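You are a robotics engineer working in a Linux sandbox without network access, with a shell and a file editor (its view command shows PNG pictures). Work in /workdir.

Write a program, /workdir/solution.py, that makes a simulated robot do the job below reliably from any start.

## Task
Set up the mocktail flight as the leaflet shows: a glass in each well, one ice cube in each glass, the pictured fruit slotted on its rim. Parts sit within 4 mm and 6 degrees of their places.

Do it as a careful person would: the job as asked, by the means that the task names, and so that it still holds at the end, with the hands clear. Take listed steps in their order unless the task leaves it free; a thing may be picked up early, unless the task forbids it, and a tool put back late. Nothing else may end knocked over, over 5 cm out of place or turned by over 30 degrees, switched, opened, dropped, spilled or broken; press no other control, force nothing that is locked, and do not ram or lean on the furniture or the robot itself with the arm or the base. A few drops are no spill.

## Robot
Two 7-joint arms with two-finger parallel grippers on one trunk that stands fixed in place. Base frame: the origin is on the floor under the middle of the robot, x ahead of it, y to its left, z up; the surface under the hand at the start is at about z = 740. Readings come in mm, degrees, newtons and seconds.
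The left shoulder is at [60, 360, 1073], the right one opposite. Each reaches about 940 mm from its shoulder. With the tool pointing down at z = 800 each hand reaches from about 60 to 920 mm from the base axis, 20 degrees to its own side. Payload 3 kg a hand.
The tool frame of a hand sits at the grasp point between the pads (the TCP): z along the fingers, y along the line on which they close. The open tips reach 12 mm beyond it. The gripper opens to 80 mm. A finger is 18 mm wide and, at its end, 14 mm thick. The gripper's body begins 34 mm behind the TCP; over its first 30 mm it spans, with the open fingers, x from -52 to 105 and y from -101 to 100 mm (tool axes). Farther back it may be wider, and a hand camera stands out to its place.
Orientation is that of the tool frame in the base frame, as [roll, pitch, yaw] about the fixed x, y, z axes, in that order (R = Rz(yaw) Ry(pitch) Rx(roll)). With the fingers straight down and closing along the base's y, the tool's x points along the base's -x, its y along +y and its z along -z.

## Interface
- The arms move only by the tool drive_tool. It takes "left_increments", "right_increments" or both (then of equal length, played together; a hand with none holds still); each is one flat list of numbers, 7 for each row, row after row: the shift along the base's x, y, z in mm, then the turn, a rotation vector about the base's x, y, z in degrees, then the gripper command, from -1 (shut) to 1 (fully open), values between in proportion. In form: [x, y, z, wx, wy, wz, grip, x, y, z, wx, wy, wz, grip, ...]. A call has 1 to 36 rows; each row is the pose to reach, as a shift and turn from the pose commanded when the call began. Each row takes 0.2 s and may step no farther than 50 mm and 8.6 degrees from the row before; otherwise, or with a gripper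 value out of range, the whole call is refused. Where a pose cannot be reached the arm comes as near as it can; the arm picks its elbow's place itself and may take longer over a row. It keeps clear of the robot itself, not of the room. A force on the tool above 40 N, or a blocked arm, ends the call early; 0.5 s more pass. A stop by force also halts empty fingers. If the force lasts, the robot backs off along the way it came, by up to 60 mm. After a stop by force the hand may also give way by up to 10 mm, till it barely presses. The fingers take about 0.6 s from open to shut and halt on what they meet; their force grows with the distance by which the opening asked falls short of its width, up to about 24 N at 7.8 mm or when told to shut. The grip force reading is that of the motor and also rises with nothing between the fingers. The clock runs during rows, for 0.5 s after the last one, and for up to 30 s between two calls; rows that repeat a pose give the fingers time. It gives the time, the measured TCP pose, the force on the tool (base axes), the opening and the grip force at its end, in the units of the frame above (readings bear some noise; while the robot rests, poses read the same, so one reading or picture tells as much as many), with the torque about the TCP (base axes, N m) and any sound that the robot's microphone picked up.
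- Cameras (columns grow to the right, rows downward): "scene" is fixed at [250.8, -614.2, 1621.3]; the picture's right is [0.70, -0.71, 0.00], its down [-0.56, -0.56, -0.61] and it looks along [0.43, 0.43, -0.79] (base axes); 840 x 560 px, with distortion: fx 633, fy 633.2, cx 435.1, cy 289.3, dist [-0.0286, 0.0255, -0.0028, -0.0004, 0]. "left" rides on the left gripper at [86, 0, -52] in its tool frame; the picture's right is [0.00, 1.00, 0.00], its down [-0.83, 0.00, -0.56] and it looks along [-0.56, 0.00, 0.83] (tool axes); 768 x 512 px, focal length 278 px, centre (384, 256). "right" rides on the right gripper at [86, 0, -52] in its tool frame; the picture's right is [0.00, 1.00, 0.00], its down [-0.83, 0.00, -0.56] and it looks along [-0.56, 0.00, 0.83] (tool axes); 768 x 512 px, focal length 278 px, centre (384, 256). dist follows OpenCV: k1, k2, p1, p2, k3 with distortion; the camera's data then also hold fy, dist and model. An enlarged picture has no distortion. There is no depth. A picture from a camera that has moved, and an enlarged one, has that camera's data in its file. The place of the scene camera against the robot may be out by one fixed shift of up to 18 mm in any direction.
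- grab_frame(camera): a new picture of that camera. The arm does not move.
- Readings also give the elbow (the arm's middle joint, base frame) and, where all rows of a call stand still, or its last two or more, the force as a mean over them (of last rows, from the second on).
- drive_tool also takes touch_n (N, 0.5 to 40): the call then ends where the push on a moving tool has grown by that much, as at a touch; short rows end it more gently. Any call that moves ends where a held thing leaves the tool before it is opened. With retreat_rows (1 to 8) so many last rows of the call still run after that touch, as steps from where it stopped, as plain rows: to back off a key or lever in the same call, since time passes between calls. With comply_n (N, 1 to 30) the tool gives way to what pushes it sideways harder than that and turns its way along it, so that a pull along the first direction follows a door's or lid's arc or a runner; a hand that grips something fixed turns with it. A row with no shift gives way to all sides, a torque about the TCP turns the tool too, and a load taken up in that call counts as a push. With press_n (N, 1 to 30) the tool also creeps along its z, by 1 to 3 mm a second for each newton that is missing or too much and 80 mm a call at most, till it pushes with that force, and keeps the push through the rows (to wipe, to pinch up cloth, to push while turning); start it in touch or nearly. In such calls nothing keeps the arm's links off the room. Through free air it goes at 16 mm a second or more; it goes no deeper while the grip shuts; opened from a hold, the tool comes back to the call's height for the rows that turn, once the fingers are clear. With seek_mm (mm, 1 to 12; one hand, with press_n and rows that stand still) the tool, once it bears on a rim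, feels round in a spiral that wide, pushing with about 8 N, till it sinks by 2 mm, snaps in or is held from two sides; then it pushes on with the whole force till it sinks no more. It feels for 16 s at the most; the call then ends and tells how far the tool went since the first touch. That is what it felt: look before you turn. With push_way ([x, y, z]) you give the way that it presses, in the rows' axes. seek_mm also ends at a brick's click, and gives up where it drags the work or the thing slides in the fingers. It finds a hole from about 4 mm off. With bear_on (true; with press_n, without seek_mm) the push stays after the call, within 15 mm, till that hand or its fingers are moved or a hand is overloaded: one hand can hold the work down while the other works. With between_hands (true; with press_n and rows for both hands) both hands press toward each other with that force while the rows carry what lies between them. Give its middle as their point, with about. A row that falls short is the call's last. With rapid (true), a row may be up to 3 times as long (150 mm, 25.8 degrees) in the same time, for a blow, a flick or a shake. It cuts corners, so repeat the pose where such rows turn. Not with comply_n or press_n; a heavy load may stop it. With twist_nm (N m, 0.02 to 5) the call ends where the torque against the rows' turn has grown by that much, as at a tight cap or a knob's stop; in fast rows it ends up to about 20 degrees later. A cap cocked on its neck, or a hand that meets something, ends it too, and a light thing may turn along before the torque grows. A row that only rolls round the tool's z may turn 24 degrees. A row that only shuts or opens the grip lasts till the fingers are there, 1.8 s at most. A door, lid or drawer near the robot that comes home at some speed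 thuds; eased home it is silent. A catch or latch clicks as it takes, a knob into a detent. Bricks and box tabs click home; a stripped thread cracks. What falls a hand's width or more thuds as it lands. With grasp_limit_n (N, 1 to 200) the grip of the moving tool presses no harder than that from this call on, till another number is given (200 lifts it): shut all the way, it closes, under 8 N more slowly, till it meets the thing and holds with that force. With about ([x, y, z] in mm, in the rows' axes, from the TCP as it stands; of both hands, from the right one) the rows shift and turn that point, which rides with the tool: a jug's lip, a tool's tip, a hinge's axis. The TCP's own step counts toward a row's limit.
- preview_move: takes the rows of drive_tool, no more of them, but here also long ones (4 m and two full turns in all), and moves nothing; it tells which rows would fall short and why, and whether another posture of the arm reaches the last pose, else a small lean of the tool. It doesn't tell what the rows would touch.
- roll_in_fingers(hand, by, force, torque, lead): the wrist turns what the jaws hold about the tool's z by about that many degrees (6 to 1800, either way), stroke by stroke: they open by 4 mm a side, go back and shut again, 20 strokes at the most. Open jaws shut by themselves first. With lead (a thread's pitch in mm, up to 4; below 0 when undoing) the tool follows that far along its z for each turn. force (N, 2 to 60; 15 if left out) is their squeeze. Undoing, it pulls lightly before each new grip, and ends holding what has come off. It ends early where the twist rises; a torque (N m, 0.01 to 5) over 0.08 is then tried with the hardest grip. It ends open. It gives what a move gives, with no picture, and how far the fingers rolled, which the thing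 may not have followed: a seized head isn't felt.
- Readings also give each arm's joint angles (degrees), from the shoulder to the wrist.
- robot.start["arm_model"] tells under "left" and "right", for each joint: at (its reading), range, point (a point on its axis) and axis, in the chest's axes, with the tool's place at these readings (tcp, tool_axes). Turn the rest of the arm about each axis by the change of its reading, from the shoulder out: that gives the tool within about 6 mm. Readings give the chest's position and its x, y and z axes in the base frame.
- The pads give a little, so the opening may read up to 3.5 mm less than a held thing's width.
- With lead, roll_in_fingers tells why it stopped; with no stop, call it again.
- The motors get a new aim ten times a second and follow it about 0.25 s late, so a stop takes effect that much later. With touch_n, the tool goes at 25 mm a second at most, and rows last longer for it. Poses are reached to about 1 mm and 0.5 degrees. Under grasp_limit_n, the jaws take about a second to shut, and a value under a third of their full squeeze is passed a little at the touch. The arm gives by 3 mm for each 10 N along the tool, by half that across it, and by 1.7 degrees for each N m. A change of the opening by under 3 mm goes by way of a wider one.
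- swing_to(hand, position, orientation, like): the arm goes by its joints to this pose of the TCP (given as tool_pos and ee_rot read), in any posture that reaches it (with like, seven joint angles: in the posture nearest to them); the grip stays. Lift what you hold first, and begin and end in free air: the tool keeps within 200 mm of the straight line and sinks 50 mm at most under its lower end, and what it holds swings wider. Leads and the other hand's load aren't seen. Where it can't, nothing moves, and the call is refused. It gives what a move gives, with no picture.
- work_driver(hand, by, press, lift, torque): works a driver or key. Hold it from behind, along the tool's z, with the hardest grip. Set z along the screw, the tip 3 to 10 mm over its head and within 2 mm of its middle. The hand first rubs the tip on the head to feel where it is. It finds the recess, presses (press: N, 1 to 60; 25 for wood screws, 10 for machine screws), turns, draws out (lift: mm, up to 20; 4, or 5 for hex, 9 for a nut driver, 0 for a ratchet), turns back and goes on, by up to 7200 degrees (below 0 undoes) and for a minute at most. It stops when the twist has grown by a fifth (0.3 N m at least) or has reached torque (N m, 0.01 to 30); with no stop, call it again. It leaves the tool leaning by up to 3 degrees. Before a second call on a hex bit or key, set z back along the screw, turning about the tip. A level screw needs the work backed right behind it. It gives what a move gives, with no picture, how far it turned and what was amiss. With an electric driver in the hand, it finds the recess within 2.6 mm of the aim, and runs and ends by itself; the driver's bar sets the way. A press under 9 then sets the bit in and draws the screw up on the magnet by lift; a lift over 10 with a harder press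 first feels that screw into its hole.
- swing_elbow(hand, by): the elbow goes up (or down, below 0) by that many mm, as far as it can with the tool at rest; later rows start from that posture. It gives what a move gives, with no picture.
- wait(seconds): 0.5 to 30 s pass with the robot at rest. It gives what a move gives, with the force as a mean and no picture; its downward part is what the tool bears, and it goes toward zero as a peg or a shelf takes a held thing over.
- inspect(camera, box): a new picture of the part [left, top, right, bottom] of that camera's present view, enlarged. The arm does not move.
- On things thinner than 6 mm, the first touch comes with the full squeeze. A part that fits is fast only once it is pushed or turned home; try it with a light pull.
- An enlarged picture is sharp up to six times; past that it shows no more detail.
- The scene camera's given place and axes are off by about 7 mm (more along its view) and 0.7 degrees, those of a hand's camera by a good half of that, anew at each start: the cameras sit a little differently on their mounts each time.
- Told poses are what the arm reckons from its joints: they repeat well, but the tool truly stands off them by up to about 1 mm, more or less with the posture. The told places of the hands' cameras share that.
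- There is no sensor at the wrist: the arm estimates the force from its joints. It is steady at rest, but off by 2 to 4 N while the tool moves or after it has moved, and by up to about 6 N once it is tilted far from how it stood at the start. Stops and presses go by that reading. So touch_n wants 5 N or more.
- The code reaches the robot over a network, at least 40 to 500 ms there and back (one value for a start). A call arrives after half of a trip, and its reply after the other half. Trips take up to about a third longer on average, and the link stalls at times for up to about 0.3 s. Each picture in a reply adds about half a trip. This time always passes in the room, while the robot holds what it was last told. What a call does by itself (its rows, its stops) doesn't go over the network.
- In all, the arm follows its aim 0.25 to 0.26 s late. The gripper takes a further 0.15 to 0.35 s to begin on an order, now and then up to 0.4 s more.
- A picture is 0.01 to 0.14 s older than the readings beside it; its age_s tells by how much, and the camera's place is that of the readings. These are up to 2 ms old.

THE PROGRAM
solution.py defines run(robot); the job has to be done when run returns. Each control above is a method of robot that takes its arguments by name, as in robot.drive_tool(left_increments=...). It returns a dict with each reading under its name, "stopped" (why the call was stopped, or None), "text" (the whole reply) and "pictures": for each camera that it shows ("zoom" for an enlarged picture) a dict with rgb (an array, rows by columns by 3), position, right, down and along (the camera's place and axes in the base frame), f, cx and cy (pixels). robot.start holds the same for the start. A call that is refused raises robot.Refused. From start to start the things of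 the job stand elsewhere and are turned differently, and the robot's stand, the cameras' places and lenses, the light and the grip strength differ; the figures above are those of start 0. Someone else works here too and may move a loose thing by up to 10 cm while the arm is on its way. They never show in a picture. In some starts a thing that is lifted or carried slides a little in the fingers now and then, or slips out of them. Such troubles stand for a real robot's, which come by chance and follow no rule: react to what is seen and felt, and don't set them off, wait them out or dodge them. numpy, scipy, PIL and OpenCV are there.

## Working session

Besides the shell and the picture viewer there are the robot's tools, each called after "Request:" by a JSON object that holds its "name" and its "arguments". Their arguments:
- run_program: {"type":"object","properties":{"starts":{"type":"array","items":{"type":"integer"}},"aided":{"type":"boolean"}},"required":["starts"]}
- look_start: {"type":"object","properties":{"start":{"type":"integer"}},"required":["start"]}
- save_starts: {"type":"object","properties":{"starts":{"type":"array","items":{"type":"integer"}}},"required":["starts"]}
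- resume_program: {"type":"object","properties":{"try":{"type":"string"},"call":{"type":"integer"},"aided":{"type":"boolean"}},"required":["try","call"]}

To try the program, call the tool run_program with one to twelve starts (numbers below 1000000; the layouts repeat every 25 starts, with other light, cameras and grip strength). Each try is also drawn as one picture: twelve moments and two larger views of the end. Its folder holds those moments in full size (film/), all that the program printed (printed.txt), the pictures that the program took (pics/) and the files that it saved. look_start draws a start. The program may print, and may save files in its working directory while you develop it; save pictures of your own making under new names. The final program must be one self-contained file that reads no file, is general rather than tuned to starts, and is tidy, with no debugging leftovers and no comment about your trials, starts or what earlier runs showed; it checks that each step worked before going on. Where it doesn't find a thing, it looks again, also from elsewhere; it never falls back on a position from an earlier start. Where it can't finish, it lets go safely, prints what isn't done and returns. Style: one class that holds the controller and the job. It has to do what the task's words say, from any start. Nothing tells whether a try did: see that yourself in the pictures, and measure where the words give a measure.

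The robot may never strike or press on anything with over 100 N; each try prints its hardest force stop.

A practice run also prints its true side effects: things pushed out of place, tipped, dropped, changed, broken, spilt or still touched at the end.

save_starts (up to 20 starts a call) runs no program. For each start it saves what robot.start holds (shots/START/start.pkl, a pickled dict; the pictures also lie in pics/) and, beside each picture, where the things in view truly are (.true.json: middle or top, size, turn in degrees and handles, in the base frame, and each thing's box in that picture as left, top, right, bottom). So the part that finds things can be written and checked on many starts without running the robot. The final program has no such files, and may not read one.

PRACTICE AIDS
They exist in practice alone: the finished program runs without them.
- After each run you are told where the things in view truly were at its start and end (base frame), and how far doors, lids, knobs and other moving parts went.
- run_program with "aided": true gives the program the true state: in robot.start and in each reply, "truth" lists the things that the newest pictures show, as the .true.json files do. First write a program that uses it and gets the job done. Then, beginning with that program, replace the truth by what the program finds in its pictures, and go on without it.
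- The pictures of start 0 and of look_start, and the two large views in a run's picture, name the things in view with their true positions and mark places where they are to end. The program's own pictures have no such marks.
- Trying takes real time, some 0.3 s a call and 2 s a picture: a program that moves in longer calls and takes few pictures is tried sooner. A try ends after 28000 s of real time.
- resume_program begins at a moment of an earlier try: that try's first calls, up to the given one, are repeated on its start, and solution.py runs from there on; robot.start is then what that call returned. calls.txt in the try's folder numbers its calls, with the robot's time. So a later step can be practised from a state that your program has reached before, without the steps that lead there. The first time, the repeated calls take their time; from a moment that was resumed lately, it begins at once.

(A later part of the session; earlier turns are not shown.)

```bash
cd /workdir && cat dev/p3_plan.py
```

```text
    # ---------------------------------------------------------------- planning

    @staticmethod
    def body_points():
        """Points on the hand behind its fingers, in the tool's frame."""
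        blocks = (((-19, 19), (-102, 102), (-48, -34), 7), ((-23, 23), (-102, 102), (-100, -55), 9),
                  ((-52, -31), (-18, 18), (-82, -47), 6), ((20, 64), (-24, 24), (-95, -55), 10),
                  ((64, 110), (-24, 24), (-95, -38), 8), ((-45, 45), (-45, 45), (-207, -105), 15))
        points = []
        for *spans, spacing in blocks:
            block = lattice(*(np.linspace(a, b, round((b - a) / spacing) + 1) for a, b in spans))
            points.append(block[((block == block.min(0)) | (block == block.max(0))).any(1)])
        return np.vstack(points)

    @staticmethod
    def finger_points(opening):
        x, out, z, side = lattice((-9, -3, 3, 9), (0, 0.33, 0.67, 1), np.arange(12, -31, -6), (-1, 1)).T
        y = opening / 2 + 15 * out + np.interp(z, (-30, -6), (13, 0))
        return np.stack([x, side * y, z], 1)

    @staticmethod
    def wrist_points(hand, pos, rot):
        """Points under the wrist, which is wide on its inner side, for the postures that the arm may choose."""
        along = rot[:, 2]
        flange = pos - HAND_LENGTH * along
        across = unit(np.cross(flange - SHOULDER * [1, SIDE[hand], 1], along))
        balls = np.outer((0, -45, -90), SIDE[hand] * across) - WRIST_OFFSET * np.cross(along, across)
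        balls = np.vstack([balls @ turn(SIDE[hand] * swing * along).T for swing in (-20, 10, 40, 70)])
        underside = unit(np.vstack([-UP, circle(-UP, 0.6, 6), circle(-UP, 2.5, 10)]))
        return (flange + balls[:, None] + WRIST_RADIUS * underside).reshape(-1, 3)

    def well(self, index, z=WELL_FLOOR, along=0.0):
        return to_world(self.board, [WELL_PITCH * (index - 2.5) + along, WELL_Y, z - BOARD_TOP])

    def place_for(self, kind, index):
        """The part as the leaflet shows it at this well."""
        rim = WELL_FLOOR + GLASS_HEIGHT
        z = rim - GLASS_DEPTH + CUBE_HALF[2] if kind == "cube" else rim
        place = thing_at(kind, self.well(index, z, FRUIT_SEAT * (kind in FRUITS)), wrap(yaw_of(self.board.rot) + 90, 180))
        place.well = index
        return place

    def block_of(self, part):
        if part.kind == "glass" and lean_of(part.rot) < 15:
            return [*part.pos[:2], 0, 0, 0, GLASS_RADIUS + 0.5, part.pos[2]]
        level = thing_at(part.kind, part.pos, yaw_of(part.rot))
        corners = to_local(level, to_world(part, self.corners(part.kind)))
        low, high = corners.min(0), corners.max(0)
        return self.block_on(level, (low + high)[:2] / 2, (high - low)[:2] / 2, part.pos[2] + high[2])

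    @staticmethod
    def block_on(frame, middle, half, top):
        return [*to_world(frame, [*middle, 0])[:2], yaw_of(frame.rot), *half, 0, top]

    def board_blocks(self):
        return [self.block_on(self.board, (0, 0), BOARD_HALF, BOARD_TOP),
                self.block_on(self.board, (-BOARD_HALF[0] - HANDLE_HALF[0], 0), HANDLE_HALF, BOARD_TOP)]

    def furnishing_blocks(self):
        """Upright blocks round all but the board and the parts: x, y, yaw, two half sizes, rounding and top."""
        blocks = [[800, side * (max(side * self.table[:, 1]) + 230), 0, 600, 200, 0, 1500] for side in (-1, 1)]
        if self.rack:
            blocks.append(self.block_on(self.rack, (0, 0), RACK_HALF, RACK_TOP))
            blocks += [self.block_on(self.rack, (0, y), (FIN_HALF, 2), FIN_TOP) for y in FIN_YS]
        if self.tray:
            x, y = TRAY_HALF
            blocks.append(self.block_on(self.tray, (0, 0), TRAY_HALF, TABLE))
            for a, b in product((-1, 1), (-1, 1)):
                rim = (((x - 3, 0), (5, y - 14)), ((0, y - 3), (x - 14, 5)), ((x - 9, y - 9), (5, 5)))
                blocks += [self.block_on(self.tray, np.multiply(middle, (a, b)), half, TRAY_TOP) for middle, half in rim]
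        if self.leaflet:
            blocks += [self.block_on(self.leaflet, (back + 100, 0), (100, self.leaflet.half_width), TABLE + height)
                       for back, height in ((-4, 45), (22, 100), (54, 260))]
        return blocks

    def obstacles(self, but=None):
        parts = [part for part in self.loose if part is not but]
        parts += [self.place_for(*key) for key in self.placed if not (but and key == (but.kind, but.well))]
        return np.array(self.furnishing_blocks() + self.board_blocks() + [self.block_of(part) for part in parts])

    @staticmethod
    def room_beside(points, blocks):
        """Level distance of each point from each block, below zero over it."""
        dx, dy = (points[:, None, k] - blocks[:, k] for k in (0, 1))
        cos, sin = np.cos(np.radians(blocks[:, 2])), np.sin(np.radians(blocks[:, 2]))
        a, b = abs(cos * dx + sin * dy) - blocks[:, 3], abs(cos * dy - sin * dx) - blocks[:, 4]
        return np.hypot(np.maximum(a, 0), np.maximum(b, 0)) + np.minimum(np.maximum(a, b), 0) - blocks[:, 5]

    def clearance(self, points, blocks):
        beside, above = self.room_beside(points, blocks), points[:, 2:] - blocks[:, 6]
        return np.hypot(np.maximum(beside, 0), np.maximum(above, 0)).min(initial=99)

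    def strain(self, hand, pos, rot):
        """Zero for a pose that the arm takes with ease, rising toward its limits, and infinite beyond them."""
        arm = pos - SHOULDER * [1, SIDE[hand], 1]
        along = rot[:, 2]
        flange = arm - HAND_LENGTH * along
        wrist = flange - WRIST_OFFSET * unit(flange - flange @ along * along)
        span = np.linalg.norm(wrist)
        at_wrist = np.arccos(np.clip((FOREARM ** 2 + span ** 2 - UPPER_ARM ** 2) / (2 * FOREARM * span), -1, 1))
        bend = np.degrees(np.arccos(wrist @ along / span) - at_wrist) - FOREARM_KINK
        outward = SIDE[hand] * (self.winding(hand, rot) - np.degrees(np.arctan2(arm[1], arm[0])))
        sideways = abs(along @ unit(np.cross(UP, arm)))
        shares = np.array([(span - 685) / 27, (-19 - bend) / 10, (-12 - outward) / 10,
                           (outward - 30) / 170, (sideways - 0.3) / 0.27])
        return np.inf if shares.max() > 1 else 2 * (np.maximum(shares, 0) ** 2).sum()

    @staticmethod
    def width_of(kind):
        if kind in FRUITS:
            return 2 * FRUITS[kind].radius
        return {"glass": 2 * GLASS_RADIUS, "cube": 2 * CUBE_HALF[0], "web": WELL_PITCH - 2 * WELL_RADIUS}[kind]

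    @staticmethod
    def fingertip_drop(rot, opening=0.0):
        return -(lattice((-9, 9), (-opening / 2 - 10, opening / 2 + 10), (12,)) @ rot[2]).min()

    def ways_to_hold(self, part, picking):
        """Heading, tilt, height of the tool over the part's origin, opening and drawback of each possible grip."""
        width, yaw = self.width_of(part.kind), wrap(yaw_of(part.rot), 180)
        for tilt in TILTS:
            if part.kind == "glass":
                yield from ((heading, tilt, -4, width + 14, 0) for heading in range(-96, 97, 6))
            elif part.kind == "web":
                yield yaw, tilt, self.fingertip_drop(tool_rot(0, tilt)) - 6.5, width + 16, 0
            elif part.kind in FRUITS:
                yield yaw, tilt, 15.5 if FRUITS[part.kind].wedge else 5, width + 12, 0
            else:
                flush = CUBE_HALF[2] + self.fingertip_drop(tool_rot(0, tilt))
                slants, depths = ((0, -12, 12, -24, 24), (15, 7)) if picking else ((0,), (15,))
                for side, slant, depth in product(range(0, 360, 90), slants, depths):
                    drawback = abs(slant) / 8 + (depth < 10) * (2 + tilt / 10) + (part.well is not None) * max(0, 24 - tilt) / 4
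                    yield yaw + side + slant, tilt, flush - depth, width + 11 + abs(slant) / 3.3, drawback

    def all_grips(self, part, blocks, picking):
        """The grips for which a hand has room and reach where the part is, the cheapest first."""
        rim = WELL_FLOOR + GLASS_HEIGHT
        over_glass = part.well is not None and part.kind != "glass"
        near = blocks[(self.room_beside(part.pos[None], blocks)[0] < 200) & (blocks[:, 6] > (rim + 8) * over_glass)]
        grips = []
        for heading, tilt, rise, opening, drawback in self.ways_to_hold(part, picking):
            rot, pos = tool_rot(heading, tilt), at_height(part.pos, rim + 17 if over_glass else part.pos[2] + rise)
            strains = {hand: max(self.strain(hand, pos, rot), self.strain(hand, at_height(pos, rim + 88), rot)) for hand in SIDE}
            if min(strains.values()) == np.inf:
                continue
            hand_room = self.clearance(np.vstack([self.body, self.finger_points(opening)]) @ rot.T + pos, near)
            for hand in (hand for hand in SIDE if strains[hand] < np.inf):
                room = min(hand_room, self.clearance(self.wrist_points(hand, pos, rot), blocks))
                cost = drawback + strains[hand] + (max(0, 11 - room) / 4) ** 2 + abs(tilt - 30) / 30
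                if room > 2.5:
                    grips.append(Record(hand=hand, heading=heading, tilt=tilt, rise=rise, opening=opening, cost=cost))
        return sorted(grips, key=lambda grip: grip.cost)

    def grips(self, part, blocks, picking):
        """The best grip for each hand and tilt."""
        return {(grip.hand, grip.tilt): grip for grip in self.all_grips(part, blocks, picking)[::-1]}

    def grip_to_turn(self, glass, angle):
        """A grip in which the glass can be turned in its well, and how much of the angle it allows."""
        grips = self.all_grips(glass, self.obstacles(but=glass), picking=True)
        pairs = [(a, b) for a in grips for b in grips if (a.hand, a.tilt) == (b.hand, b.tilt)]
        if not pairs:
            raise RuntimeError("no hand has room to turn the glass")
        a, b = min(pairs, key=lambda pair: pair[0].cost + pair[1].cost + abs(pair[1].heading - pair[0].heading - angle) / 3)
        return a, np.clip(angle, b.heading - a.heading - 3, b.heading - a.heading + 3)

    @staticmethod
    def link(picks, puts):
        """The cheapest two grips, one to pick up and one to put down, that share hand and tilt."""
        legs = [Record(pick=picks[key], put=puts[key], cost=picks[key].cost + puts[key].cost) for key in picks if key in puts]
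        return min(legs, key=lambda leg: leg.cost, default=Record(cost=np.inf))

    def resting_places(self, part, blocks):
        """Free places where the part can stand for a while: on the table, or for a fruit on the rack."""
        if part.kind in FRUITS:
            places = [thing_at(part.kind, at_height(to_world(self.rack, [x, y, 0]), FIN_TOP), yaw_of(self.rack.rot))
                      for x in (-36, 0, 36) for y in FIN_YS if self.rack]
            return [place for place in places if all(apart(place.pos, other.pos) > 25 for other in self.loose)]
        spots = lattice(range(560, 821, 15), range(-330, 331, 15), (TABLE,))
        room = self.room_beside(spots, blocks).min(1) - self.width_of(part.kind) / 2
        merit = np.minimum(room, 55) - 0.25 * abs(spots[:, 1]) - 0.1 * abs(spots[:, 0] - 690)
        chosen = []
        for k in np.argsort(-merit):
            if room[k] > 16 and self.on_table(spots[k], 50) and all(apart(spots[k], spot) > 44 for spot in chosen):
                chosen.append(spots[k])
        return [thing_at(part.kind, spot - UP * self.corners(part.kind)[:, 2].min()) for spot in chosen[:14]]

    def plan(self, parts, goal):
        """The part that is best taken to the goal, and its way there as pairs of leg and place."""
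        puts = self.grips(goal, self.obstacles(), picking=False)
        picks = [self.grips(part, self.obstacles(but=part), picking=True) for part in parts]
        legs = [self.link(grips, puts) for grips in picks]
        plans = [Record(part=part, way=[(leg, goal)], cost=leg.cost) for part, leg in zip(parts, legs)]
        blocks = self.obstacles(but=parts[0] if len(parts) == 1 else None)
        for tried, rest in enumerate(self.resting_places(goal, blocks)):
            if min(plan.cost for plan in plans) < RELAY_COST + tried:
                break
            there = self.grips(rest, blocks, picking=False)
            onward = self.link(there, puts)
            for part, grips in zip(parts, picks):
                leg = self.link(grips, there)
                plans.append(Record(part=part, way=[(leg, rest), (onward, goal)], cost=leg.cost + onward.cost + RELAY_COST))
        return self.cheapest(plans)

    @staticmethod
    def cheapest(plans):
        best = min(plans, key=lambda plan: plan.cost, default=Record(cost=np.inf))
        if best.cost == np.inf:
            raise RuntimeError("no hand has room and reach for it")
        return best

    def is_near(self, part, points, gap):
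        return self.clearance(points, np.array([self.block_of(part)])) < gap

    def plan_aside(self, parts, swept):
        """The part that is best moved out of a space, and its way to a resting place."""
        plans = []
        for part in parts:
            blocks = self.obstacles(but=part)
            picks = self.grips(part, blocks, picking=True)
            for rest in [rest for rest in self.resting_places(part, blocks) if not self.is_near(rest, swept, 15)][:4]:
                leg = self.link(picks, self.grips(rest, blocks, picking=False))
                plans.append(Record(part=part, way=[(leg, rest)], cost=leg.cost))
        return self.cheapest(plans)

    def plan_pull(self, pull):
        """The web by which the board is best pulled, the grip on it, and points of the space that arm and board sweep."""
        outline = to_world(self.board, lattice(np.linspace(-1, 1, 55), (-1, 1), (-1,)) * [*BOARD_HALF, 19])
        fixed = np.array(self.furnishing_blocks() + [self.block_of(part) for part in self.loose if part.kind in FRUITS])
        plans = []
        for between in (0.5, 1.5, 2.5, 3.5, 4.5):
            web = thing_at("web", self.well(between, BOARD_TOP), yaw_of(self.board.rot) + 90)
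            for grip in self.all_grips(web, fixed, picking=True):
                pos, rot = web.pos + grip.rise * UP, tool_rot(grip.heading, grip.tilt)
                points = np.vstack([self.body @ rot.T + pos, self.wrist_points(grip.hand, pos, rot), outline])
                swept = np.vstack([points - [back, 0, 0] for back in np.linspace(0, pull, 4)])
                in_the_way = sum(self.is_near(part, swept, 5) for part in self.loose)
                if self.clearance(swept, fixed) > 2:
                    plans.append(Record(web=web, grip=grip, swept=swept, cost=grip.cost + 3 * abs(between - 2.5) + 2 * in_the_way))
        return self.cheapest(plans)

    def reach_cost(self, pull):
        """The strain at the worst well, were the board so much nearer."""
        places = [self.place_for(kind, index) for index, fruit in enumerate(FRUITS) for kind in ("cube", fruit)]
        poses = [(at_height(place.pos, TABLE + 100) - [pull, 0, 0], tool_rot(yaw_of(place.rot), 38)) for place in places]
        return max(min(self.strain(hand, *pose) for hand in SIDE) for pose in poses)

    def pull_needed(self):
        """How far the board has to come toward the robot for every well to be in easy reach."""
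        if self.reach_cost(0) < 1.6:
            return 0
        return next((pull for pull in range(15, 91, 3) if self.reach_cost(pull) < (1.0 if pull < 45 else np.inf)), 45)
```

```bash
cd /workdir && cat dev/p4_job.py
```

```text
    # ---------------------------------------------------------------- taking stock

    def look_round(self):
        """Views of the whole table from both hands, each time from somewhat other places."""
        aside = yawed(137 * self.rounds)[:, 0] * [18, 35, 0] * (self.rounds > 0)
        self.rounds += 1
        views = []
        for hand in SIDE:
            self.make_way_for(hand)
            self.opening[hand] = 6.0
            for station in STATIONS:
                pos, rot = self.station(hand, *station)
                self.travel(hand, pos + aside, rot)
                views.append(self.balanced(self.look(hand)))
        return views

    def get_ready(self):
        """Takes up the working posture, corrects the cameras and notes what is on the table."""
        pads = []
        for hand in SIDE:
            self.swing_home(hand)
        for hand in SIDE:
            self.opening[hand] = 80.0
            self.travel(hand, *self.station(hand, *STATIONS[0]))
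            pads.append(self.look(hand, at=self.tool(hand).pos))
            self.calibrate_on_pads(pads[-1])
        views = self.look_for_board()
        self.calibrate_on_board(views, [self.remade(view) for view in pads])
        self.survey([self.balanced(self.remade(view)) for view in views])

    def look_for_board(self):
        for _ in range(3):
            views = self.look_round()
            board = self.find_board(views)
            if board:
                self.board = board
                return views
        raise RuntimeError("the board is not to be seen")

    def wanted(self, kind):
        return (1 if kind in FRUITS else 6) - sum(other == kind for other, _ in self.placed)

    def note_parts(self, views):
        """Notes what is on the table, and tells whether all parts are accounted for."""
        self.find_furnishings(views)
        glasses = [self.well(index) for kind, index in self.placed if kind == "glass"]
        found = [part for part in self.find_glasses(views) + self.find_cubes(views) + self.find_fruits(views)
                 if all(apart(part.pos, glass) > 30 for glass in glasses)]
        self.loose = [part for kind in KINDS for part in [part for part in found if part.kind == kind][:self.wanted(kind)]]
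        return len(self.loose) == sum(map(self.wanted, KINDS))

    def survey(self, views):
        if not self.note_parts(views):
            self.note_parts(views + self.look_round())

    def check_board(self, view):
        board = self.fit(view, self.board, within=7, spread=(9, 9, 3, 0.01, 0.01, 2))
        if board.quality < 0.45:
            raise RuntimeError("the board is not where it was")
        self.board = board

    def locate(self, view, part):
        """The part as a close view shows it, or None if it isn't there. A cube may lie on any face."""
        yaws = {"glass": (0,), "cube": range(-90, 90, 10)}.get(part.kind, range(-16, 17, 4))
        guesses = [part]
        if part.kind == "cube":
            guesses = [Record(kind="cube", pos=part.pos, rot=yawed(yaw_of(part.rot)) @ turn([0, tip, 0])) for tip in (0, 90)]
        fits = [self.fit(view, guess, within=7, yaws=yaws, spread=(20, 20, 3, 0.01, 0.01, 20)) for guess in guesses]
        found = max(fits, key=lambda fit: fit.quality)
        found.well = part.well
        return found if found.quality > 0.72 else None

    def spot(self, hand, part):
        found = self.locate(self.look(hand, at=part.pos), part)
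        if not found:
            raise RuntimeError(f"the {part.kind} is not where it was")
        return found

    # ---------------------------------------------------------------- handling parts

    def grasp(self, part, grip):
        """Goes over the part, looks at it once more and shuts the fingers on it."""
        hand = grip.hand
        self.make_way_for(hand)
        self.opening[hand] = min(grip.opening + 14, 80.0)
        self.travel(hand, at_height(part.pos, self.cruise(hand)), tool_rot(grip.heading, grip.tilt))
        found = self.spot(hand, part)
        if part.kind == "cube":
            self.move(hand, found.pos + (grip.rise + 38) * UP, step=15)
            found = self.spot(hand, found)
        heading = grip.heading + (part.kind != "glass") * wrap(yaw_of(found.rot) - yaw_of(part.rot), 90)
        rot = tool_rot(heading, grip.tilt)
        self.opening[hand] = grip.opening
        self.move(hand, at_height(found.pos, self.block_of(found)[6] + 20), rot, step=8)
        self.move(hand, found.pos + grip.rise * UP, rot, step=5, touch_n=9)
        width = self.set_opening(hand, 0.0, rows=6, grasp_limit_n=GRIP_FORCE.get(part.kind, FRUIT_GRIP_FORCE))
        if not 0.78 * self.width_of(part.kind) < width < self.width_of(part.kind) + 3:
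            raise RuntimeError(f"the fingers missed the {part.kind}")
        gripped = thing_at(part.kind, found.pos - (found.pos - self.tool(hand).pos) @ rot[:, 1] * rot[:, 1], heading)
        gripped.well = part.well
        self.held[hand], self.way_back[hand] = seen_from(self.tool(hand), gripped), (gripped, grip)

    def pick_up(self, part, grip):
        self.grasp(part, grip)
        self.loose = [other for other in self.loose if other is not part]
        self.move(grip.hand, self.aim[grip.hand].pos + 36 * UP, step=8)

    def look_at_load(self, hand):
        """Notes how the part lies in the fingers now; returns the view without it."""
        view = self.look(hand, at=self.tool(hand).pos - 25 * UP, zoom=1.7)
        part = placed_in(view.tool, self.held[hand])
        if view.width < 0.7 * self.width_of(part.kind):
            self.note_loss(hand)
        squash, twist = min(1.0, (view.width + 0.3) / self.width_of(part.kind)), 0.01 if part.kind == "glass" else 3
        for within, sunk in ((2, 0), (8, 0), (8, 6), (8, 12)):
            guess = Record(kind=part.kind, pos=part.pos - sunk * UP, rot=part.rot)
            found = self.fit(view, guess, within, spread=(3, 3, 3, 3, 3, twist), squash=squash)
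            if lean_of(part.rot.T @ found.rot) < (4.5 if part.kind == "cube" else 2.5):
                found = self.fit(view, guess, within, spread=(3, 3, 3, 0.01, 0.01, twist), squash=squash)
            if found.quality > 0.75:
                self.held[hand] = seen_from(view.tool, found)
                return self.without(view, to_world(found, self.corners(part.kind)))
        raise RuntimeError("it lies badly in the fingers")

    def tool_for(self, hand, place, grip, above=0.0):
        """The tool's position and orientation that bring the held part so far above a place."""
        held = self.held[hand]
        heading = grip.heading + (place.kind != "glass") * wrap(yaw_of(place.rot) - grip.heading, 90)
        rot = yawed(heading) @ held.rot.T
        return place.pos + above * UP - rot @ held.pos, rot

    def place_shown(self, view, kind, index):
        """The place of a part at a well, going by the board and the glass as the view shows them."""
        self.check_board(view)
        place, glass = self.place_for(kind, index), self.place_for("glass", index)
        if kind != "glass":
            found = self.locate(view, glass)
            if not found:
                self.placed.discard(("glass", index))
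                self.astray.add("glass")
                raise RuntimeError("the glass is not to be seen in its well")
            place.pos += found.pos - glass.pos
        return place

    def lower(self, place, grip):
        """Lowers the held part till it is seated or the fingers are just over the rim; tells whether it got there."""
        hand, kind = grip.hand, place.kind
        pos, rot = self.tool_for(hand, place, grip, -2 if kind == "glass" else 0.5)
        if place.well is not None and kind != "glass":
            rim = place.pos[2] + (GLASS_DEPTH - CUBE_HALF[2]) * (kind == "cube")
            pos[2] = max(pos[2], rim + self.fingertip_drop(rot, grip.opening) + 1)
        foot = to_world(self.held[hand], -GLASS_HEIGHT * (kind == "glass") * UP)
        self.home_in(hand, pos, rot, foot, (18, 16, 14.5, 13) if kind == "glass" else (11, 8, 5.5, 4))
        self.try_move(hand, at_height(self.aim[hand].pos, pos[2]), step=3, touch_n=6)
        return self.tool(hand).pos[2] < pos[2] + 6

    def let_go(self, hand):
        kind = self.held[hand].kind
        self.held[hand] = None
        self.set_opening(hand, self.width_of(kind) + 9, rows=4)
        self.move(hand, at_height(self.aim[hand].pos, max(self.cruise(hand), self.aim[hand].pos[2] + 30)), step=10)

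    def over(self, place, grip):
        """The pose from which the held part and its place are both in view."""
        heights = {"glass": 22, "cube": 20 if place.well is None else 76}
        return self.tool_for(grip.hand, place, grip, heights.get(place.kind, 40))

    def put_down(self, place, grip):
        """Seats the held part, beginning over its place."""
        for _ in range(3):
            view = self.look_at_load(grip.hand)
            if place.well is not None:
                place = self.place_shown(view, place.kind, place.well)
            if self.lower(place, grip):
                if place.well is not None:
                    self.placed.add((place.kind, place.well))
                self.let_go(grip.hand)
                return
            self.move(grip.hand, *self.over(place, grip), step=8)
        raise RuntimeError("it does not go down into its place")

    def inspect_place(self, kind, index):
        """Looks straight down at a well; gives the part seen there, or None, and its place."""
        place = self.place_for(kind, index)
        poses = [(hand, at_height(place.pos - rot @ self.mount[hand].pos, self.cruise(hand) + 6), rot)
                 for hand in SIDE for rot in (tool_rot(yaw_of(place.rot), 34),)]
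        hand, pos, rot = min(poses, key=lambda pose: self.strain(*pose) + apart(self.aim[pose[0]].pos, pose[1]) / 100)
        self.make_way_for(hand)
        self.opening[hand] = 80.0
        self.travel(hand, pos, rot)
        view = self.look(hand, at=place.pos)
        self.check_board(view)
        found = self.locate(view, self.place_for(kind, index))
        if not found or (kind == "cube" and not self.is_icy(view, found)):
            self.placed.discard((kind, index))
            return None, self.place_shown(view, kind, index)
        self.placed.add((kind, index))
        self.loose = [part for part in self.loose if apart(part.pos, found.pos) > 20]
        if kind in FRUITS:
            view = self.without(view, to_world(found, self.corners(kind)))
        return found, self.place_shown(view, kind, index)

    def misfit(self, part, place):
        """How far a part sits from its place, going by its glass or by its well, and by how much it has to be turned."""
        shift = max(apart(part.pos, place.pos), apart(part.pos, self.place_for(part.kind, place.well).pos))
        return np.array([shift, (part.kind != "glass") * wrap(yaw_of(place.rot) - yaw_of(part.rot), 90)])

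    def grip_in_place(self, part):
        """The best grip on a part at its well. The farther the hand leans, the better its camera sees into the glass."""
        grips = self.all_grips(part, self.obstacles(but=part), picking=True)
        if not grips:
            raise RuntimeError("no hand has room to set it right")
        return min(grips, key=lambda grip: grip.cost - grip.tilt / 8 + apart(self.aim[grip.hand].pos, part.pos) / 200)

    def turn_glass(self, glass, angle):
        """Turns a glass in its well, and with it the cube."""
        grip, angle = self.grip_to_turn(glass, angle)
        self.grasp(glass, grip)
        glass, turned = self.way_back[grip.hand][0], Record(**{**vars(grip), "heading": grip.heading + angle})
        for hold, above in ((grip, 2.5), (turned, 2.5), (turned, 0)):
            self.move(grip.hand, *self.tool_for(grip.hand, glass, hold, above), step=2)
        self.let_go(grip.hand)

    def reseat_glass(self, glass, rock=False):
        grip, place = self.grip_in_place(glass), self.place_for("glass", glass.well)
        self.pick_up(glass, grip)
        if rock:
            self.rock_glass(grip)
        self.move(grip.hand, *self.over(place, grip), step=8)
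        self.put_down(place, grip)

    def rock_glass(self, grip):
        """Tips the held glass for a moment, again and again, till the cube in it has slid to the middle."""
        hand, rot = grip.hand, self.aim[grip.hand].rot
        angle, steepest = ROCKING_ANGLES
        pos = min((self.aim[hand].pos + [-back, 0, 10] for back in (0, 25, 50)),
                  key=lambda pos: max(self.strain(hand, pos, rot @ turn([0, tip, 0])) for tip in (-11, 11)))
        self.move(hand, pos, step=8)
        self.look_at_load(hand)
        middle = placed_in(self.held[hand], thing_at("cube", (CUBE_HALF[2] - GLASS_DEPTH) * UP))
        before = None
        for _ in range(12):
            place = placed_in(self.tool(hand), middle)
            way = at_height(place.pos - self.spot(hand, thing_at("cube", place.pos)).pos, 0)
            if np.linalg.norm(way) < 1.4:
                return
            if before is not None:
                slid = np.linalg.norm(way - before)
                angle = min(steepest, angle + (0.6 if slid < 0.9 else -0.6 if slid > 2.6 else 0))
            axis, before = angle * np.cross(UP, unit(way)), way
            if not self.drive({hand: [Record(pos=pos, rot=turn(axis * share / 3) @ rot) for share in (1, 2, 3, 3, 2, 1, 0)]}):
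                raise RuntimeError("the glass cannot be rocked")

    def straighten_fruit(self, fruit, place):
        """Takes a fruit that sits askew on its rim by its shoulders and sets it right."""
        grip = self.grip_in_place(fruit)
        grip.rise = max(grip.rise, self.fingertip_drop(tool_rot(0, grip.tilt)) + 1.5)
        self.grasp(fruit, grip)
        aim, angle = self.aim[grip.hand], self.misfit(fruit, place)[1]
        self.move(grip.hand, aim.pos + at_height(place.pos - fruit.pos, 0.5), yawed(angle) @ aim.rot, step=1)
        self.let_go(grip.hand)

    # ---------------------------------------------------------------- the job

    def recover(self):
        """After a mishap: puts back what is held, lifts the hands clear and takes stock anew."""
        for hand in SIDE:
            if self.held[hand]:
                self.put_back(hand)
            elif self.aim[hand].pos[2] < TABLE + 140:
                self.set_opening(hand, max(self.opening[hand], self.state[hand + "_grip_width"] + 8), rows=4)
            self.try_move(hand, at_height(self.aim[hand].pos, max(self.aim[hand].pos[2], TABLE + 200)), step=12)
        for hand in SIDE:
            if self.state[hand + "_joint angles"][1] < 0:
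                self.swing_home(hand)

    def put_back(self, hand):
        """Returns the held part to where it came from or, failing that, sets it down where it is."""
        place, grip = self.way_back[hand]
        pos, rot = self.tool_for(hand, place, grip, 40)
        try:
            if apart(pos, self.aim[hand].pos) > 8:
                self.travel(hand, pos, rot)
            self.lower(place, grip)
        except RuntimeError:
            if not self.held[hand]:
                raise
            self.try_move(hand, at_height(self.aim[hand].pos, TABLE + 16), step=5, touch_n=6)
        self.let_go(hand)

    def attempt(self, name, step, *arguments):
        """Carries out a step of the job, and after a mishap tries it again from a new look at the table."""
        for _ in range(4):
            try:
                if self.troubled:
                    self.recover()
                    if self.table is not None:
                        self.survey(self.look_for_board())
                    self.troubled = False
                step(*arguments)
                return True
            except (RuntimeError, ValueError, self.robot.Refused) as trouble:
                print(f"{name}: {trouble}")
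                self.troubled = True
        return False

    def carry(self, plan):
        part = plan.part
        for leg, place in plan.way:
            self.pick_up(part, leg.pick)
            self.travel(leg.put.hand, *self.over(place, leg.put))
            self.put_down(place, leg.put)
            if place.well is None:
                part = self.spot(leg.put.hand, place)
                self.loose.append(part)

    def fetch(self, kind, index):
        """Brings a part to its well, unless one has come to be there by a mishap."""
        if kind in self.astray and self.inspect_place(kind, index)[0]:
            return
        if not self.placed and self.reach_cost(0) == np.inf:
            self.bring_board_in_reach()
        parts = [part for part in self.loose if part.kind == kind]
        if not parts:
            raise RuntimeError("none is to be seen")
        self.carry(self.plan(parts, self.place_for(kind, index)))

    def serve(self, kind, index):
        """Sees to it that a part is at its well, looks how it sits there and sets it right."""
        if kind != "glass" and ("glass", index) not in self.placed:
            self.serve("glass", index)
        if (kind, index) not in self.placed:
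            self.fetch(kind, index)
        for tried in range(6):
            self.sound.discard((kind, index))
            part, place = self.inspect_place(kind, index)
            if not part:
                self.astray.add(kind)
                raise RuntimeError("it did not stay in its place")
            misfit = self.misfit(part, place)
            off_place, askew = abs(misfit) > (AIMED_FIT.get(kind, FRUIT_AIMED_FIT) if tried < 3 else ASKED_FIT)
            if not (off_place or askew):
                self.sound.add((kind, index))
                return
            if kind in FRUITS:
                self.straighten_fruit(part, place)
            elif kind == "glass":
                self.reseat_glass(part)
            elif off_place:
                self.reseat_glass(self.place_for("glass", index), rock=True)
            else:
                self.turn_glass(self.place_for("glass", index), misfit[1])
        raise RuntimeError("it will not sit straight")

    def pull_board(self, web, grip, pull):
        """Draws the board toward the robot, pinching the web between two wells."""
        hand, rot = grip.hand, tool_rot(grip.heading, grip.tilt)
        self.make_way_for(hand)
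        self.opening[hand] = grip.opening
        self.travel(hand, web.pos + 45 * UP, rot)
        web = seen_from(self.board, web)
        self.check_board(self.look(hand))
        self.move(hand, to_world(self.board, web.pos) + grip.rise * UP, step=5, touch_n=7)
        if abs(self.set_opening(hand, 0.0, rows=6, grasp_limit_n=200) - self.width_of("web")) > 6:
            raise RuntimeError("the fingers missed the board")
        self.move(hand, self.aim[hand].pos - [pull + 3, 0, 0], step=3)
        self.set_opening(hand, grip.opening, rows=4)
        self.move(hand, at_height(self.aim[hand].pos, self.cruise(hand)), step=12)

    def bring_board_in_reach(self):
        for _ in range(3):
            pull = self.pull_needed()
            if not pull:
                return
            plan = self.plan_pull(pull)
            while in_the_way := [part for part in self.loose if self.is_near(part, plan.swept, 5)]:
                self.carry(self.plan_aside(in_the_way, plan.swept))
            self.pull_board(plan.web, plan.grip, pull)
            self.survey(self.look_for_board())

    def order_of(self, step):
        """Kind and well of the parts of a step, in such an order that little is carried over other things."""
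        if step in ("glass", "cube"):
            source = np.mean([part.pos for part in self.loose if part.kind == step] or [self.board.pos], axis=0)
            return [(step, index) for index in sorted(range(6), key=lambda index: -apart(self.well(index), source))]
        nearness = {part.kind: part.pos[0] for part in self.loose}
        return [(kind, list(FRUITS).index(kind)) for kind in sorted(step, key=lambda kind: nearness.get(kind, 0))]

    def withdraw(self):
        self.recover()
        for hand in SIDE:
            self.park(hand)

    def build(self):
        if self.attempt("looking round", self.get_ready):
            self.attempt("board", self.bring_board_in_reach)
            for step in LEAFLET_STEPS:
                for kind, index in self.order_of(step):
                    if kind == "glass" or ("glass", index) in self.placed:
                        self.attempt(f"{kind} for well {index + 1}", self.serve, kind, index)
            for index, kind in enumerate(FRUITS):
                if (kind, index) in self.sound:
                    self.attempt(f"last look at well {index + 1}", self.serve, kind, index)
        self.troubled = False
        if not self.attempt("clearing the hands", self.withdraw):
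            print("Not done: the hands are not clear.")
        undone = [f"{kind} for well {index + 1}" for index, fruit in enumerate(FRUITS)
                  for kind in ("glass", "cube", fruit) if (kind, index) not in self.sound & self.placed]
        print("Not done: " + ", ".join(undone) + "." if undone else "The flight is set up.")


def run(robot):
    FlightBuilder(robot).build()
```

```bash
cd /workdir && cat dev/ev.py dev/evs.py dev/dbg.py dev/lg.py; cat tmp/q.py; ls tmp | head -50
```

```text
exec(open('dev/lg.py').read())
part=int(sys.argv[1]); O=[]; k=[0]
def sel(r): k[0]+=1; return k[0]%2==part and (len(sys.argv)<3 or eval(sys.argv[2]))
for r,f,V in rounds(sel):
    t=time.time(); V=[f.balanced(v) for v in V]; f.rack=f.tray=f.leaflet=None
    b=f.find_board(V); f.note_parts(V)
    G=[f.well(i) for kk,i in f.placed if kk=='glass']
    O.append(dict(run=r['run'],n=r['n'],t=time.time()-t,board=b,rack=f.rack,tray=f.tray,leaflet=f.leaflet,table=f.table,loose=f.loose,wanted={x:f.wanted(x) for x in KINDS},cands=[c for c in f.cands if all(apart(c.pos,g)>30 for g in G)]))
pickle.dump(O,open(f'tmp/ev{part}.pkl','wb'))
exec(open('dev/lg.py').read())
O=sorted(sum((pickle.load(open(f'tmp/ev{p}.pkl','rb')) for p in (0,1)),[]),key=lambda o:(int(o['run'][9:])%25,o['run'],o['n']))
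print(len(O),'time',np.mean([o['t'] for o in O]))
for o in O:
    same=[x for x in O if int(x['run'][9:])%25==int(o['run'][9:])%25]; m=[]
    if not o['board'] or o['board'].quality<.6: m.append(f"board {o['board'] and round(o['board'].quality,2)}")
    for k in ('rack','tray','leaflet'):
        if not o[k]: m.append('no '+k); continue
        d=apart(o[k].pos,np.median([x[k].pos for x in same if x[k]],0))
        if d>(25 if k=='leaflet' else 5) or (k=='rack' and o[k].quality<.45) or (k=='tray' and o[k].quality<.35): m.append(f'{k} off {d:.0f} q{o[k].quality:.2f}')
    w=o['wanted']; ks=[p.kind for p in o['loose']]
    m+=[f'{k}-{w[k]-ks.count(k)}' for k in w if w[k]>ks.count(k)]
    q=[c.quality for c in o['cands']]+[0]*8; n=w['cube']
    if (n and q[n-1]<.93) or q[n]>.78: m.append('cubeq '+' '.join(f"{c.pos[:2].round()}{c.quality:.2f}" for c in o['cands'][max(0,n-1):n+1])+f' n{n}')
    m+=[f'{p.kind}q{p.quality:.2f}' for p in o['loose'] if p.quality<.7]
    e=np.r_[o['table'].min(0),o['table'].max(0)[1]]; me=np.median([np.r_[x['table'].min(0),x['table'].max(0)[1]] for x in same],0)
    if abs(e-me).max()>15: m.append(f'table {e} {me}')
    if m: print(o['run'],o['n'],*m,sep=' | ')


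import pickle, traceback, sys


class Spy:
    def __init__(s, robot):
        s.r, s.start, s.Refused, s.truth, s.n, s.events = robot, robot.start, robot.Refused, None, 0, []

    def __getattr__(s, name):
        def call(**kw):
            out = getattr(s.r, name)(**kw); s.n += 1
            if out.get("pictures"): s.truth = out.get("truth")
            if "time_s" in out and name in ("drive_tool", "swing_to"):
                extra = [l for l in out["text"].split("\n") if l and not l.startswith(("left", "right", "chest", "time", "stopped"))]
                h = "left" if "left_increments" in kw or kw.get("hand") == "left" else "right"
                s.events.append((s.n, h, {k: v for k, v in kw.items() if "incre" not in k}, {k: v for k, v in out.items() if k not in ("truth", "pictures")}))
                if extra or (out["stopped"] and "as much as was asked" not in out["stopped"]):
                    s.say(f"  !{s.n} {h} {out[h + '_tool_pos']} w{out[h + '_grip_width']} {out['stopped']} {extra}")
            return out
        return call

    def say(s, text):
        open("dbg.txt", "a").write(text + "\n")


class Debug(FlightBuilder):
    CAP = 5

    def __init__(s, robot):
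        s.log, s.troubles = [], 0
        super().__init__(robot)

    def look(s, hand, at=None, zoom=2.0):
        v = super().look(hand, at, zoom); v.truth = s.robot.truth; v.n = s.robot.n
        p = dict(v.picture); p["rgb"] = cv2.imencode(".jpg", p["rgb"][..., ::-1], [cv2.IMWRITE_JPEG_QUALITY, 98, cv2.IMWRITE_JPEG_SAMPLING_FACTOR, cv2.IMWRITE_JPEG_SAMPLING_FACTOR_444])[1]
        state = pickle.dumps({k: x for k, x in vars(s).items() if k not in ("robot", "log", "body", "state")})
        s.log.append(dict(n=v.n, by=sys._getframe(1).f_code.co_name, hand=hand, tool=v.tool, width=v.width, picture=p, truth=v.truth, at=at, state=state))
        return v

    def fit(s, view, thing, *a, **k):
        r = super().fit(view, thing, *a, **k); fr = sys._getframe(1); by = fr.f_code.co_name
        if by == "locate": by = fr.f_back.f_code.co_name
        if by in ("spot", "look_at_load", "check_board", "place_shown", "inspect_place"):
            text = f"  {getattr(view, 'n', 0)} {by} {r.kind} q{r.quality:.2f} s{r.seen:.2f} {r.pos.round(1)} y{yaw_of(r.rot):.1f} l{lean_of(r.rot):.1f} moved{(r.pos - thing.pos).round(1)}"
            T = [t for t in getattr(view, "truth", None) or [] if r.kind in t["name"]]
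            if T:
                c = to_world(r, {"glass": [0, 0, -37.5], "cube": [0, 0, 0], "board": [-37.5, 0, -10], "watermelon": [0, 0, -6], "pineapple": [0, 0, -6]}.get(r.kind, [0, 0, -3]))
                t = min(T, key=lambda t: apart(t["centre"], c))
                if apart(t["centre"], c) < 40 or r.kind not in ("glass", "cube"):
                    text += f" ERR{(c - t['centre']).round(1)} y{wrap(yaw_of(r.rot) - t['yaw'], 90) * (r.kind != 'glass'):.0f} tilt{t['tilt']}"
            s.robot.say(text)
        return r

    def grasp(s, part, grip, *a, **k):
        s.robot.say(f"{s.robot.n} t{s.state['time_s']:.0f} {sys._getframe(1).f_code.co_name.upper()} {part.kind} {part.pos.round()} {grip.hand} h{wrap(grip.heading,360):.0f} t{grip.tilt} rise{grip.rise:.0f} c{grip.cost:.1f}")
        try:
            return super().grasp(part, grip, *a, **k)
        finally:
            s.robot.say(f"  w{s.state[grip.hand + '_grip_width']} q{np.round(s.state[grip.hand + '_joint angles'])}")

    def let_go(s, hand, *a, **k):
        s.robot.say(f"  {s.robot.n} let go at {s.tool(hand).pos} F{s.state[hand + '_contact_force']} stop {bool(s.state['stopped'])} w{s.state[hand + '_grip_width']} q{np.round(s.state[hand + '_joint angles'])}")
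        return super().let_go(hand, *a, **k)

    def inspect_place(s, kind, index, *a, **k):
        part, place = super().inspect_place(kind, index, *a, **k)
        if part: s.robot.say(f"  {s.robot.n} SITS {kind} {index} d{(part.pos - place.pos).round(1)} a{s.misfit(part, place)[1]:.1f} q{part.quality - (lean_of(part.rot) > 45):.2f}")
        return part, place

    def note_parts(s, *a, **k):
        r = super().note_parts(*a, **k)
        kinds = [p.kind for p in s.loose]
        s.robot.say(f"{s.robot.n} SURVEY board{s.board.pos[:2].round()} y{yaw_of(s.board.rot):.0f} q{s.board.quality:.2f} glass{kinds.count('glass')} cube{kinds.count('cube')} fruit{sum(k in FRUITS for k in kinds)} placed{len(s.placed)} rack{bool(s.rack):d} tray{bool(s.tray):d} leaf{bool(s.leaflet):d}")
        return r

    def recover(s):
        s.troubles += 1
        if s.troubled:
            for hand in SIDE:
                if s.aim[hand].pos[2] < TABLE + 225: s.look(hand)
        if s.troubles > s.CAP: raise KeyError("too many troubles")
        return super().recover()


def run(robot):
    np.set_printoptions(suppress=True, linewidth=200)
    spy = Spy(robot); f = Debug(spy)
    import builtins
    globals()["print"] = lambda *a: (builtins.print(*a), spy.say("** " + " ".join(map(str, a))))
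    try:
        f.build()
    except Exception:
        print(traceback.format_exc()[-600:])
    pickle.dump((f.log, spy.events), open("log.pkl", "wb"))
exec(open('dev/ld.py').read())
def looks(run,by=None):
    for d in sorted(glob.glob(f'runs/{run}')):
        if not os.path.exists(d+'/log.pkl'): continue
        L,E=pickle.load(open(d+'/log.pkl','rb'))
        for l in L:
            if by and l['by'] not in by and l['n'] not in by: continue
            f=F.__new__(F); vars(f).update(pickle.loads(l['state'])); p=dict(l['picture']); p['rgb']=cv2.imdecode(p['rgb'],1)[...,::-1].copy()
            v=f.make_view(l['hand'],p,l.get('tool') or toolof(f,l['hand'],p),l['width']); v.truth=l['truth']; v.n=l['n']; v.at=l['at']; v.by=l['by']; v.run=d
            yield f,v
def events(run): return pickle.load(open(f'runs/{run}/log.pkl','rb'))[1]
def draw(f,v,things=(),text=''):
    im=v.picture['rgb'].copy()
    for t,c in zip(things,((255,0,0),(0,255,0),(255,0,255),(0,255,255))*5):
        for u in f.project(v,to_world(t,f.edges_of(t.kind,to_local(t,v.eye))[:,:3])): cv2.circle(im,tuple(np.round(u).astype(int)),1,c,-1)
    cv2.putText(im,f'{v.run[5:]} {v.n} {text}',(5,20),0,.6,(255,255,0),2); return im
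def tile(ims,cols,out='tmp/a.png',s=1):
    ims=[cv2.resize(i,None,fx=s,fy=s,interpolation=cv2.INTER_AREA) for i in ims]; ims+=[ims[0]*0]*(-len(ims)%cols)
    save(np.vstack([np.hstack(ims[i:i+cols]) for i in range(0,len(ims),cols)]),out)
def err(v,r):
    T=[t for t in v.truth or [] if r.kind in t['name']]
    if not T: return np.full(4,np.nan)
    c=to_world(r,{"glass":[0,0,-38],"cube":[0,0,0],"board":[-37.5,0,-10],"watermelon":[0,0,-6],"pineapple":[0,0,-6]}.get(r.kind,[0,0,-3]))
    t=min(T,key=lambda t:apart(t['centre'],c))
    return np.r_[c-t['centre'],t['tilt']] if apart(t['centre'],c)<30 else np.full(4,np.nan)
def rounds(sel=lambda r:True):
    for r in pickle.load(open('tmp/rounds.pkl','rb')):
        if not sel(r): continue
        f=F.__new__(F); f.astray=set(); vars(f).update(pickle.loads(r['state'])); f.body=f.body_points(); V=[]
        for l in r['looks']:
            p=dict(l['picture']); p['rgb']=cv2.imdecode(p['rgb'],1)[...,::-1].copy()
            v=f.make_view(l['hand'],p,l['tool'],l['width']); v.run='runs/'+r['run']; v.n=r['n']; V.append(v)
        yield r,f,V
def crop(f,v,p,h=40):
    u=np.clip(f.project(v,np.array(p,float)).astype(int),0,[767,511]); return np.pad(v.picture['rgb'],((h,h),(h,h),(0,0)))[u[1]:u[1]+2*h,u[0]:u[0]+2*h].copy()
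exec(open('dev/lg.py').read())
for r,f,V in rounds(lambda r:(r['run'],r['first'])==('016_start63',True)):
    cells,im=f.mosaic(V,RACK_TOP); A=np.uint8(im[::-1,::-1])
    print('pull',f.pull_needed(),[round(f.reach_cost(p),1) for p in (0,10,20,30,40)],f.board.pos,f.rack.pos,f.leaflet.pos,yaw_of(f.leaflet.rot),f.leaflet.half_width,f.tray.pos)
    pull=f.pull_needed()
    outline = to_world(f.board, lattice(np.linspace(-1, 1, 55), (-1, 1), (-1,)) * [*BOARD_HALF, 19])
    fixed = np.array(f.furnishing_blocks() + [f.block_of(part) for part in f.loose if part.kind in FRUITS])
    print([(k,b) for k,b in enumerate(fixed) if f.clearance(np.vstack([outline,outline-[pull,0,0]]),fixed[k:k+1])<3])
    for b in (0.5,1.5,2.5,3.5,4.5):
        web = thing_at("web", f.well(b, BOARD_TOP), yaw_of(f.board.rot) + 90)
        print(web.pos,[(g.hand,g.tilt,round(g.cost,1)) for g in f.all_grips(web,fixed,True)])
for f,v in looks('016_start60',[315]):
    B=draw(f,v,[f.board,f.fit(v,f.board,within=7,spread=(9,9,3,.01,.01,2))])
save(np.hstack([A,cv2.resize(B,(510,340))]),'tmp/a.png')
a.png
b.png
ba.pkl
dev_009
e.py
err.txt
m.py
o1
o2
prof
q.py
r.py
rounds.pkl
scene10.pkl
scene12.pkl
scene13.pkl
scene2.pkl
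scene26.pkl
scene3.pkl
scene4.pkl
scene5.pkl
scene6.pkl
scene7.pkl
scene8.pkl
scene9.pkl
tp1.txt
tp2.txt
tp3.txt
tp4.txt
tp5.txt
tp8.txt
v.py
```

```bash
cd /workdir && grep -E "SURVEY|\*\*" runs/016_start63/dbg.txt; cat dev/ld.py dev/sv.py; export OMP_NUM_THREADS=1; sed -i 's/^    cells,im=f.mosaic/    V=[f.balanced(v) for v in V]; f.note_parts(V); print([(p.kind,p.pos.round()) for p in f.loose])\n    cells,im=f.mosaic/' tmp/q.py; timeout 500 python tmp/q.py
```

```text
27 SURVEY board[869. -46.] y-89 q0.00 glass6 cube1 fruit0 placed0 rack0 tray0 leaf1
48 SURVEY board[869. -46.] y-89 q0.00 glass6 cube0 fruit0 placed0 rack0 tray0 leaf1
** board: no hand has room and reach for it
72 SURVEY board[869. -47.] y-89 q0.99 glass6 cube2 fruit0 placed0 rack0 tray0 leaf1
94 SURVEY board[869. -47.] y-89 q0.99 glass6 cube1 fruit4 placed0 rack1 tray0 leaf1
** board: no hand has room and reach for it
118 SURVEY board[869. -46.] y-89 q0.99 glass6 cube1 fruit5 placed0 rack1 tray0 leaf1
140 SURVEY board[869. -46.] y-89 q0.99 glass6 cube1 fruit0 placed0 rack0 tray0 leaf1
** board: no hand has room and reach for it
164 SURVEY board[869. -47.] y-89 q0.99 glass6 cube0 fruit4 placed0 rack1 tray0 leaf1
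186 SURVEY board[869. -47.] y-89 q0.99 glass6 cube1 fruit2 placed0 rack1 tray0 leaf1
** board: no hand has room and reach for it
210 SURVEY board[869. -46.] y-89 q0.99 glass6 cube1 fruit0 placed0 rack0 tray1 leaf1
232 SURVEY board[869. -46.] y-89 q0.99 glass6 cube0 fruit0 placed0 rack0 tray0 leaf1
** glass for well 6: no hand has room and reach for it
256 SURVEY board[869. -46.] y-89 q0.99 glass6 cube1 fruit0 placed0 rack0 tray0 leaf1
278 SURVEY board[869. -46.] y-89 q0.99 glass6 cube1 fruit3 placed0 rack1 tray1 leaf1
** glass for well 6: no hand has room and reach for it
** Traceback (most recent call last):
import sys,time; sys.path.insert(0,'dev')
from util import logs,pickle,save
import glob,os
exec(''.join(open(f).read() for f in sorted(glob.glob('dev/p[0-9]_*.py'))))
F=FlightBuilder
g,XS=pickle.load(open('tmp/ba.pkl','rb'))
np.set_printoptions(suppress=True,precision=1,linewidth=200)
def toolof(f,h,p):
    rot=turn(turn_vector(np.array([p['right'],p['down'],p['along']]).T@f.mount[h].rot.T)); return Record(pos=np.array(p['position'])-rot@f.mount[h].pos,rot=rot)
def scenes(which=None,cls=F):
  for s,L,T in logs():
    if which and s not in which: continue
    f=cls.__new__(cls); f.camera_fix={'left':XS[s][3:9],'right':XS[s][9:]}; f.mount={}; f.body=f.body_points(); f.placed=set()
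    for p in L:
        if p['tag']=='D':
            o,R=p['pose']; f.mount[p['hand']]=Record(pos=R.T@(p['position']-o),rot=R.T@np.array([p['right'],p['down'],p['along']]).T)
    f.board=thing_at('board',[*XS[s][:2],760],XS[s][2])
    yield s,f,[f.make_view(p['hand'],p,toolof(f,p['hand'],p),80) for p in L if p['tag'] in 'ABCD'],T
# collect survey rounds -> tmp/rounds.pkl
exec(open('dev/lg.py').read())
R=[]
for d in sorted(glob.glob('runs/0*')):
    if int(d[5:8])<12 or not os.path.exists(d+'/log.pkl'): continue
    L,E=pickle.load(open(d+'/log.pkl','rb')); n=8 if int(d[5:8])<16 else 10
    idx=[k for k,l in enumerate(L) if l['by']=='look_round']
    for a in range(0,len(idx)-n+1,n):
        k=min(idx[a+n-1]+1,len(L)-1)
        R.append(dict(run=d[5:],n=L[idx[a+n-1]]['n'],first=a==0,state=L[k]['state'],looks=[{x:L[i][x] for x in ('hand','tool','width','picture')} for i in idx[a:a+n]]))
pickle.dump(R,open('tmp/rounds.pkl','wb')); print(len(R))
[('glass', array([590., 156., 815.])), ('glass', array([702., 484., 815.])), ('glass', array([735., 241., 815.])), ('glass', array([613., 341., 815.])), ('glass', array([742.,  24., 815.])), ('glass', array([854., 364., 815.])), ('cube', array([ 677., -547.,  750.])), ('cube', array([ 824., -382.,  750.])), ('cube', array([ 882., -380.,  750.])), ('cube', array([ 712., -364.,  754.])), ('cube', array([ 556., -201.,  750.])), ('cube', array([563.,  -2., 750.])), ('lime', array([690., -97., 788.])), ('watermelon', array([ 618., -105.,  788.])), ('lemon', array([ 708., -265.,  788.])), ('kiwi', array([ 627., -188.,  788.])), ('orange', array([ 636., -273.,  788.])), ('pineapple', array([ 698., -181.,  788.]))]
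pull 21 [inf, inf, np.float64(1.0), np.float64(0.3), np.float64(0.0)] [869.1 -46.4 760. ] [ 663.6 -185.   748. ] [990.6 -47.  748. ] 0.17679708175907988 217.03755537463343 [ 654. -396.  748.]
[]
[886.5 129.8 760. ] [('left', 38, np.float64(0.4)), ('left', 42, np.float64(0.4)), ('left', 34, np.float64(0.5)), ('left', 29, np.float64(0.9))]
[887.3  41.8 760. ] []
[888.1 -46.2 760. ] []
[ 888.9 -134.2  760. ] [('right', 34, np.float64(0.5)), ('right', 29, np.float64(1.0))]
[ 889.7 -222.2  760. ] [('right', 29, np.float64(0.0)), ('right', 24, np.float64(0.4)), ('right', 34, np.float64(1.0)), ('right', 18, np.float64(1.7))]
```

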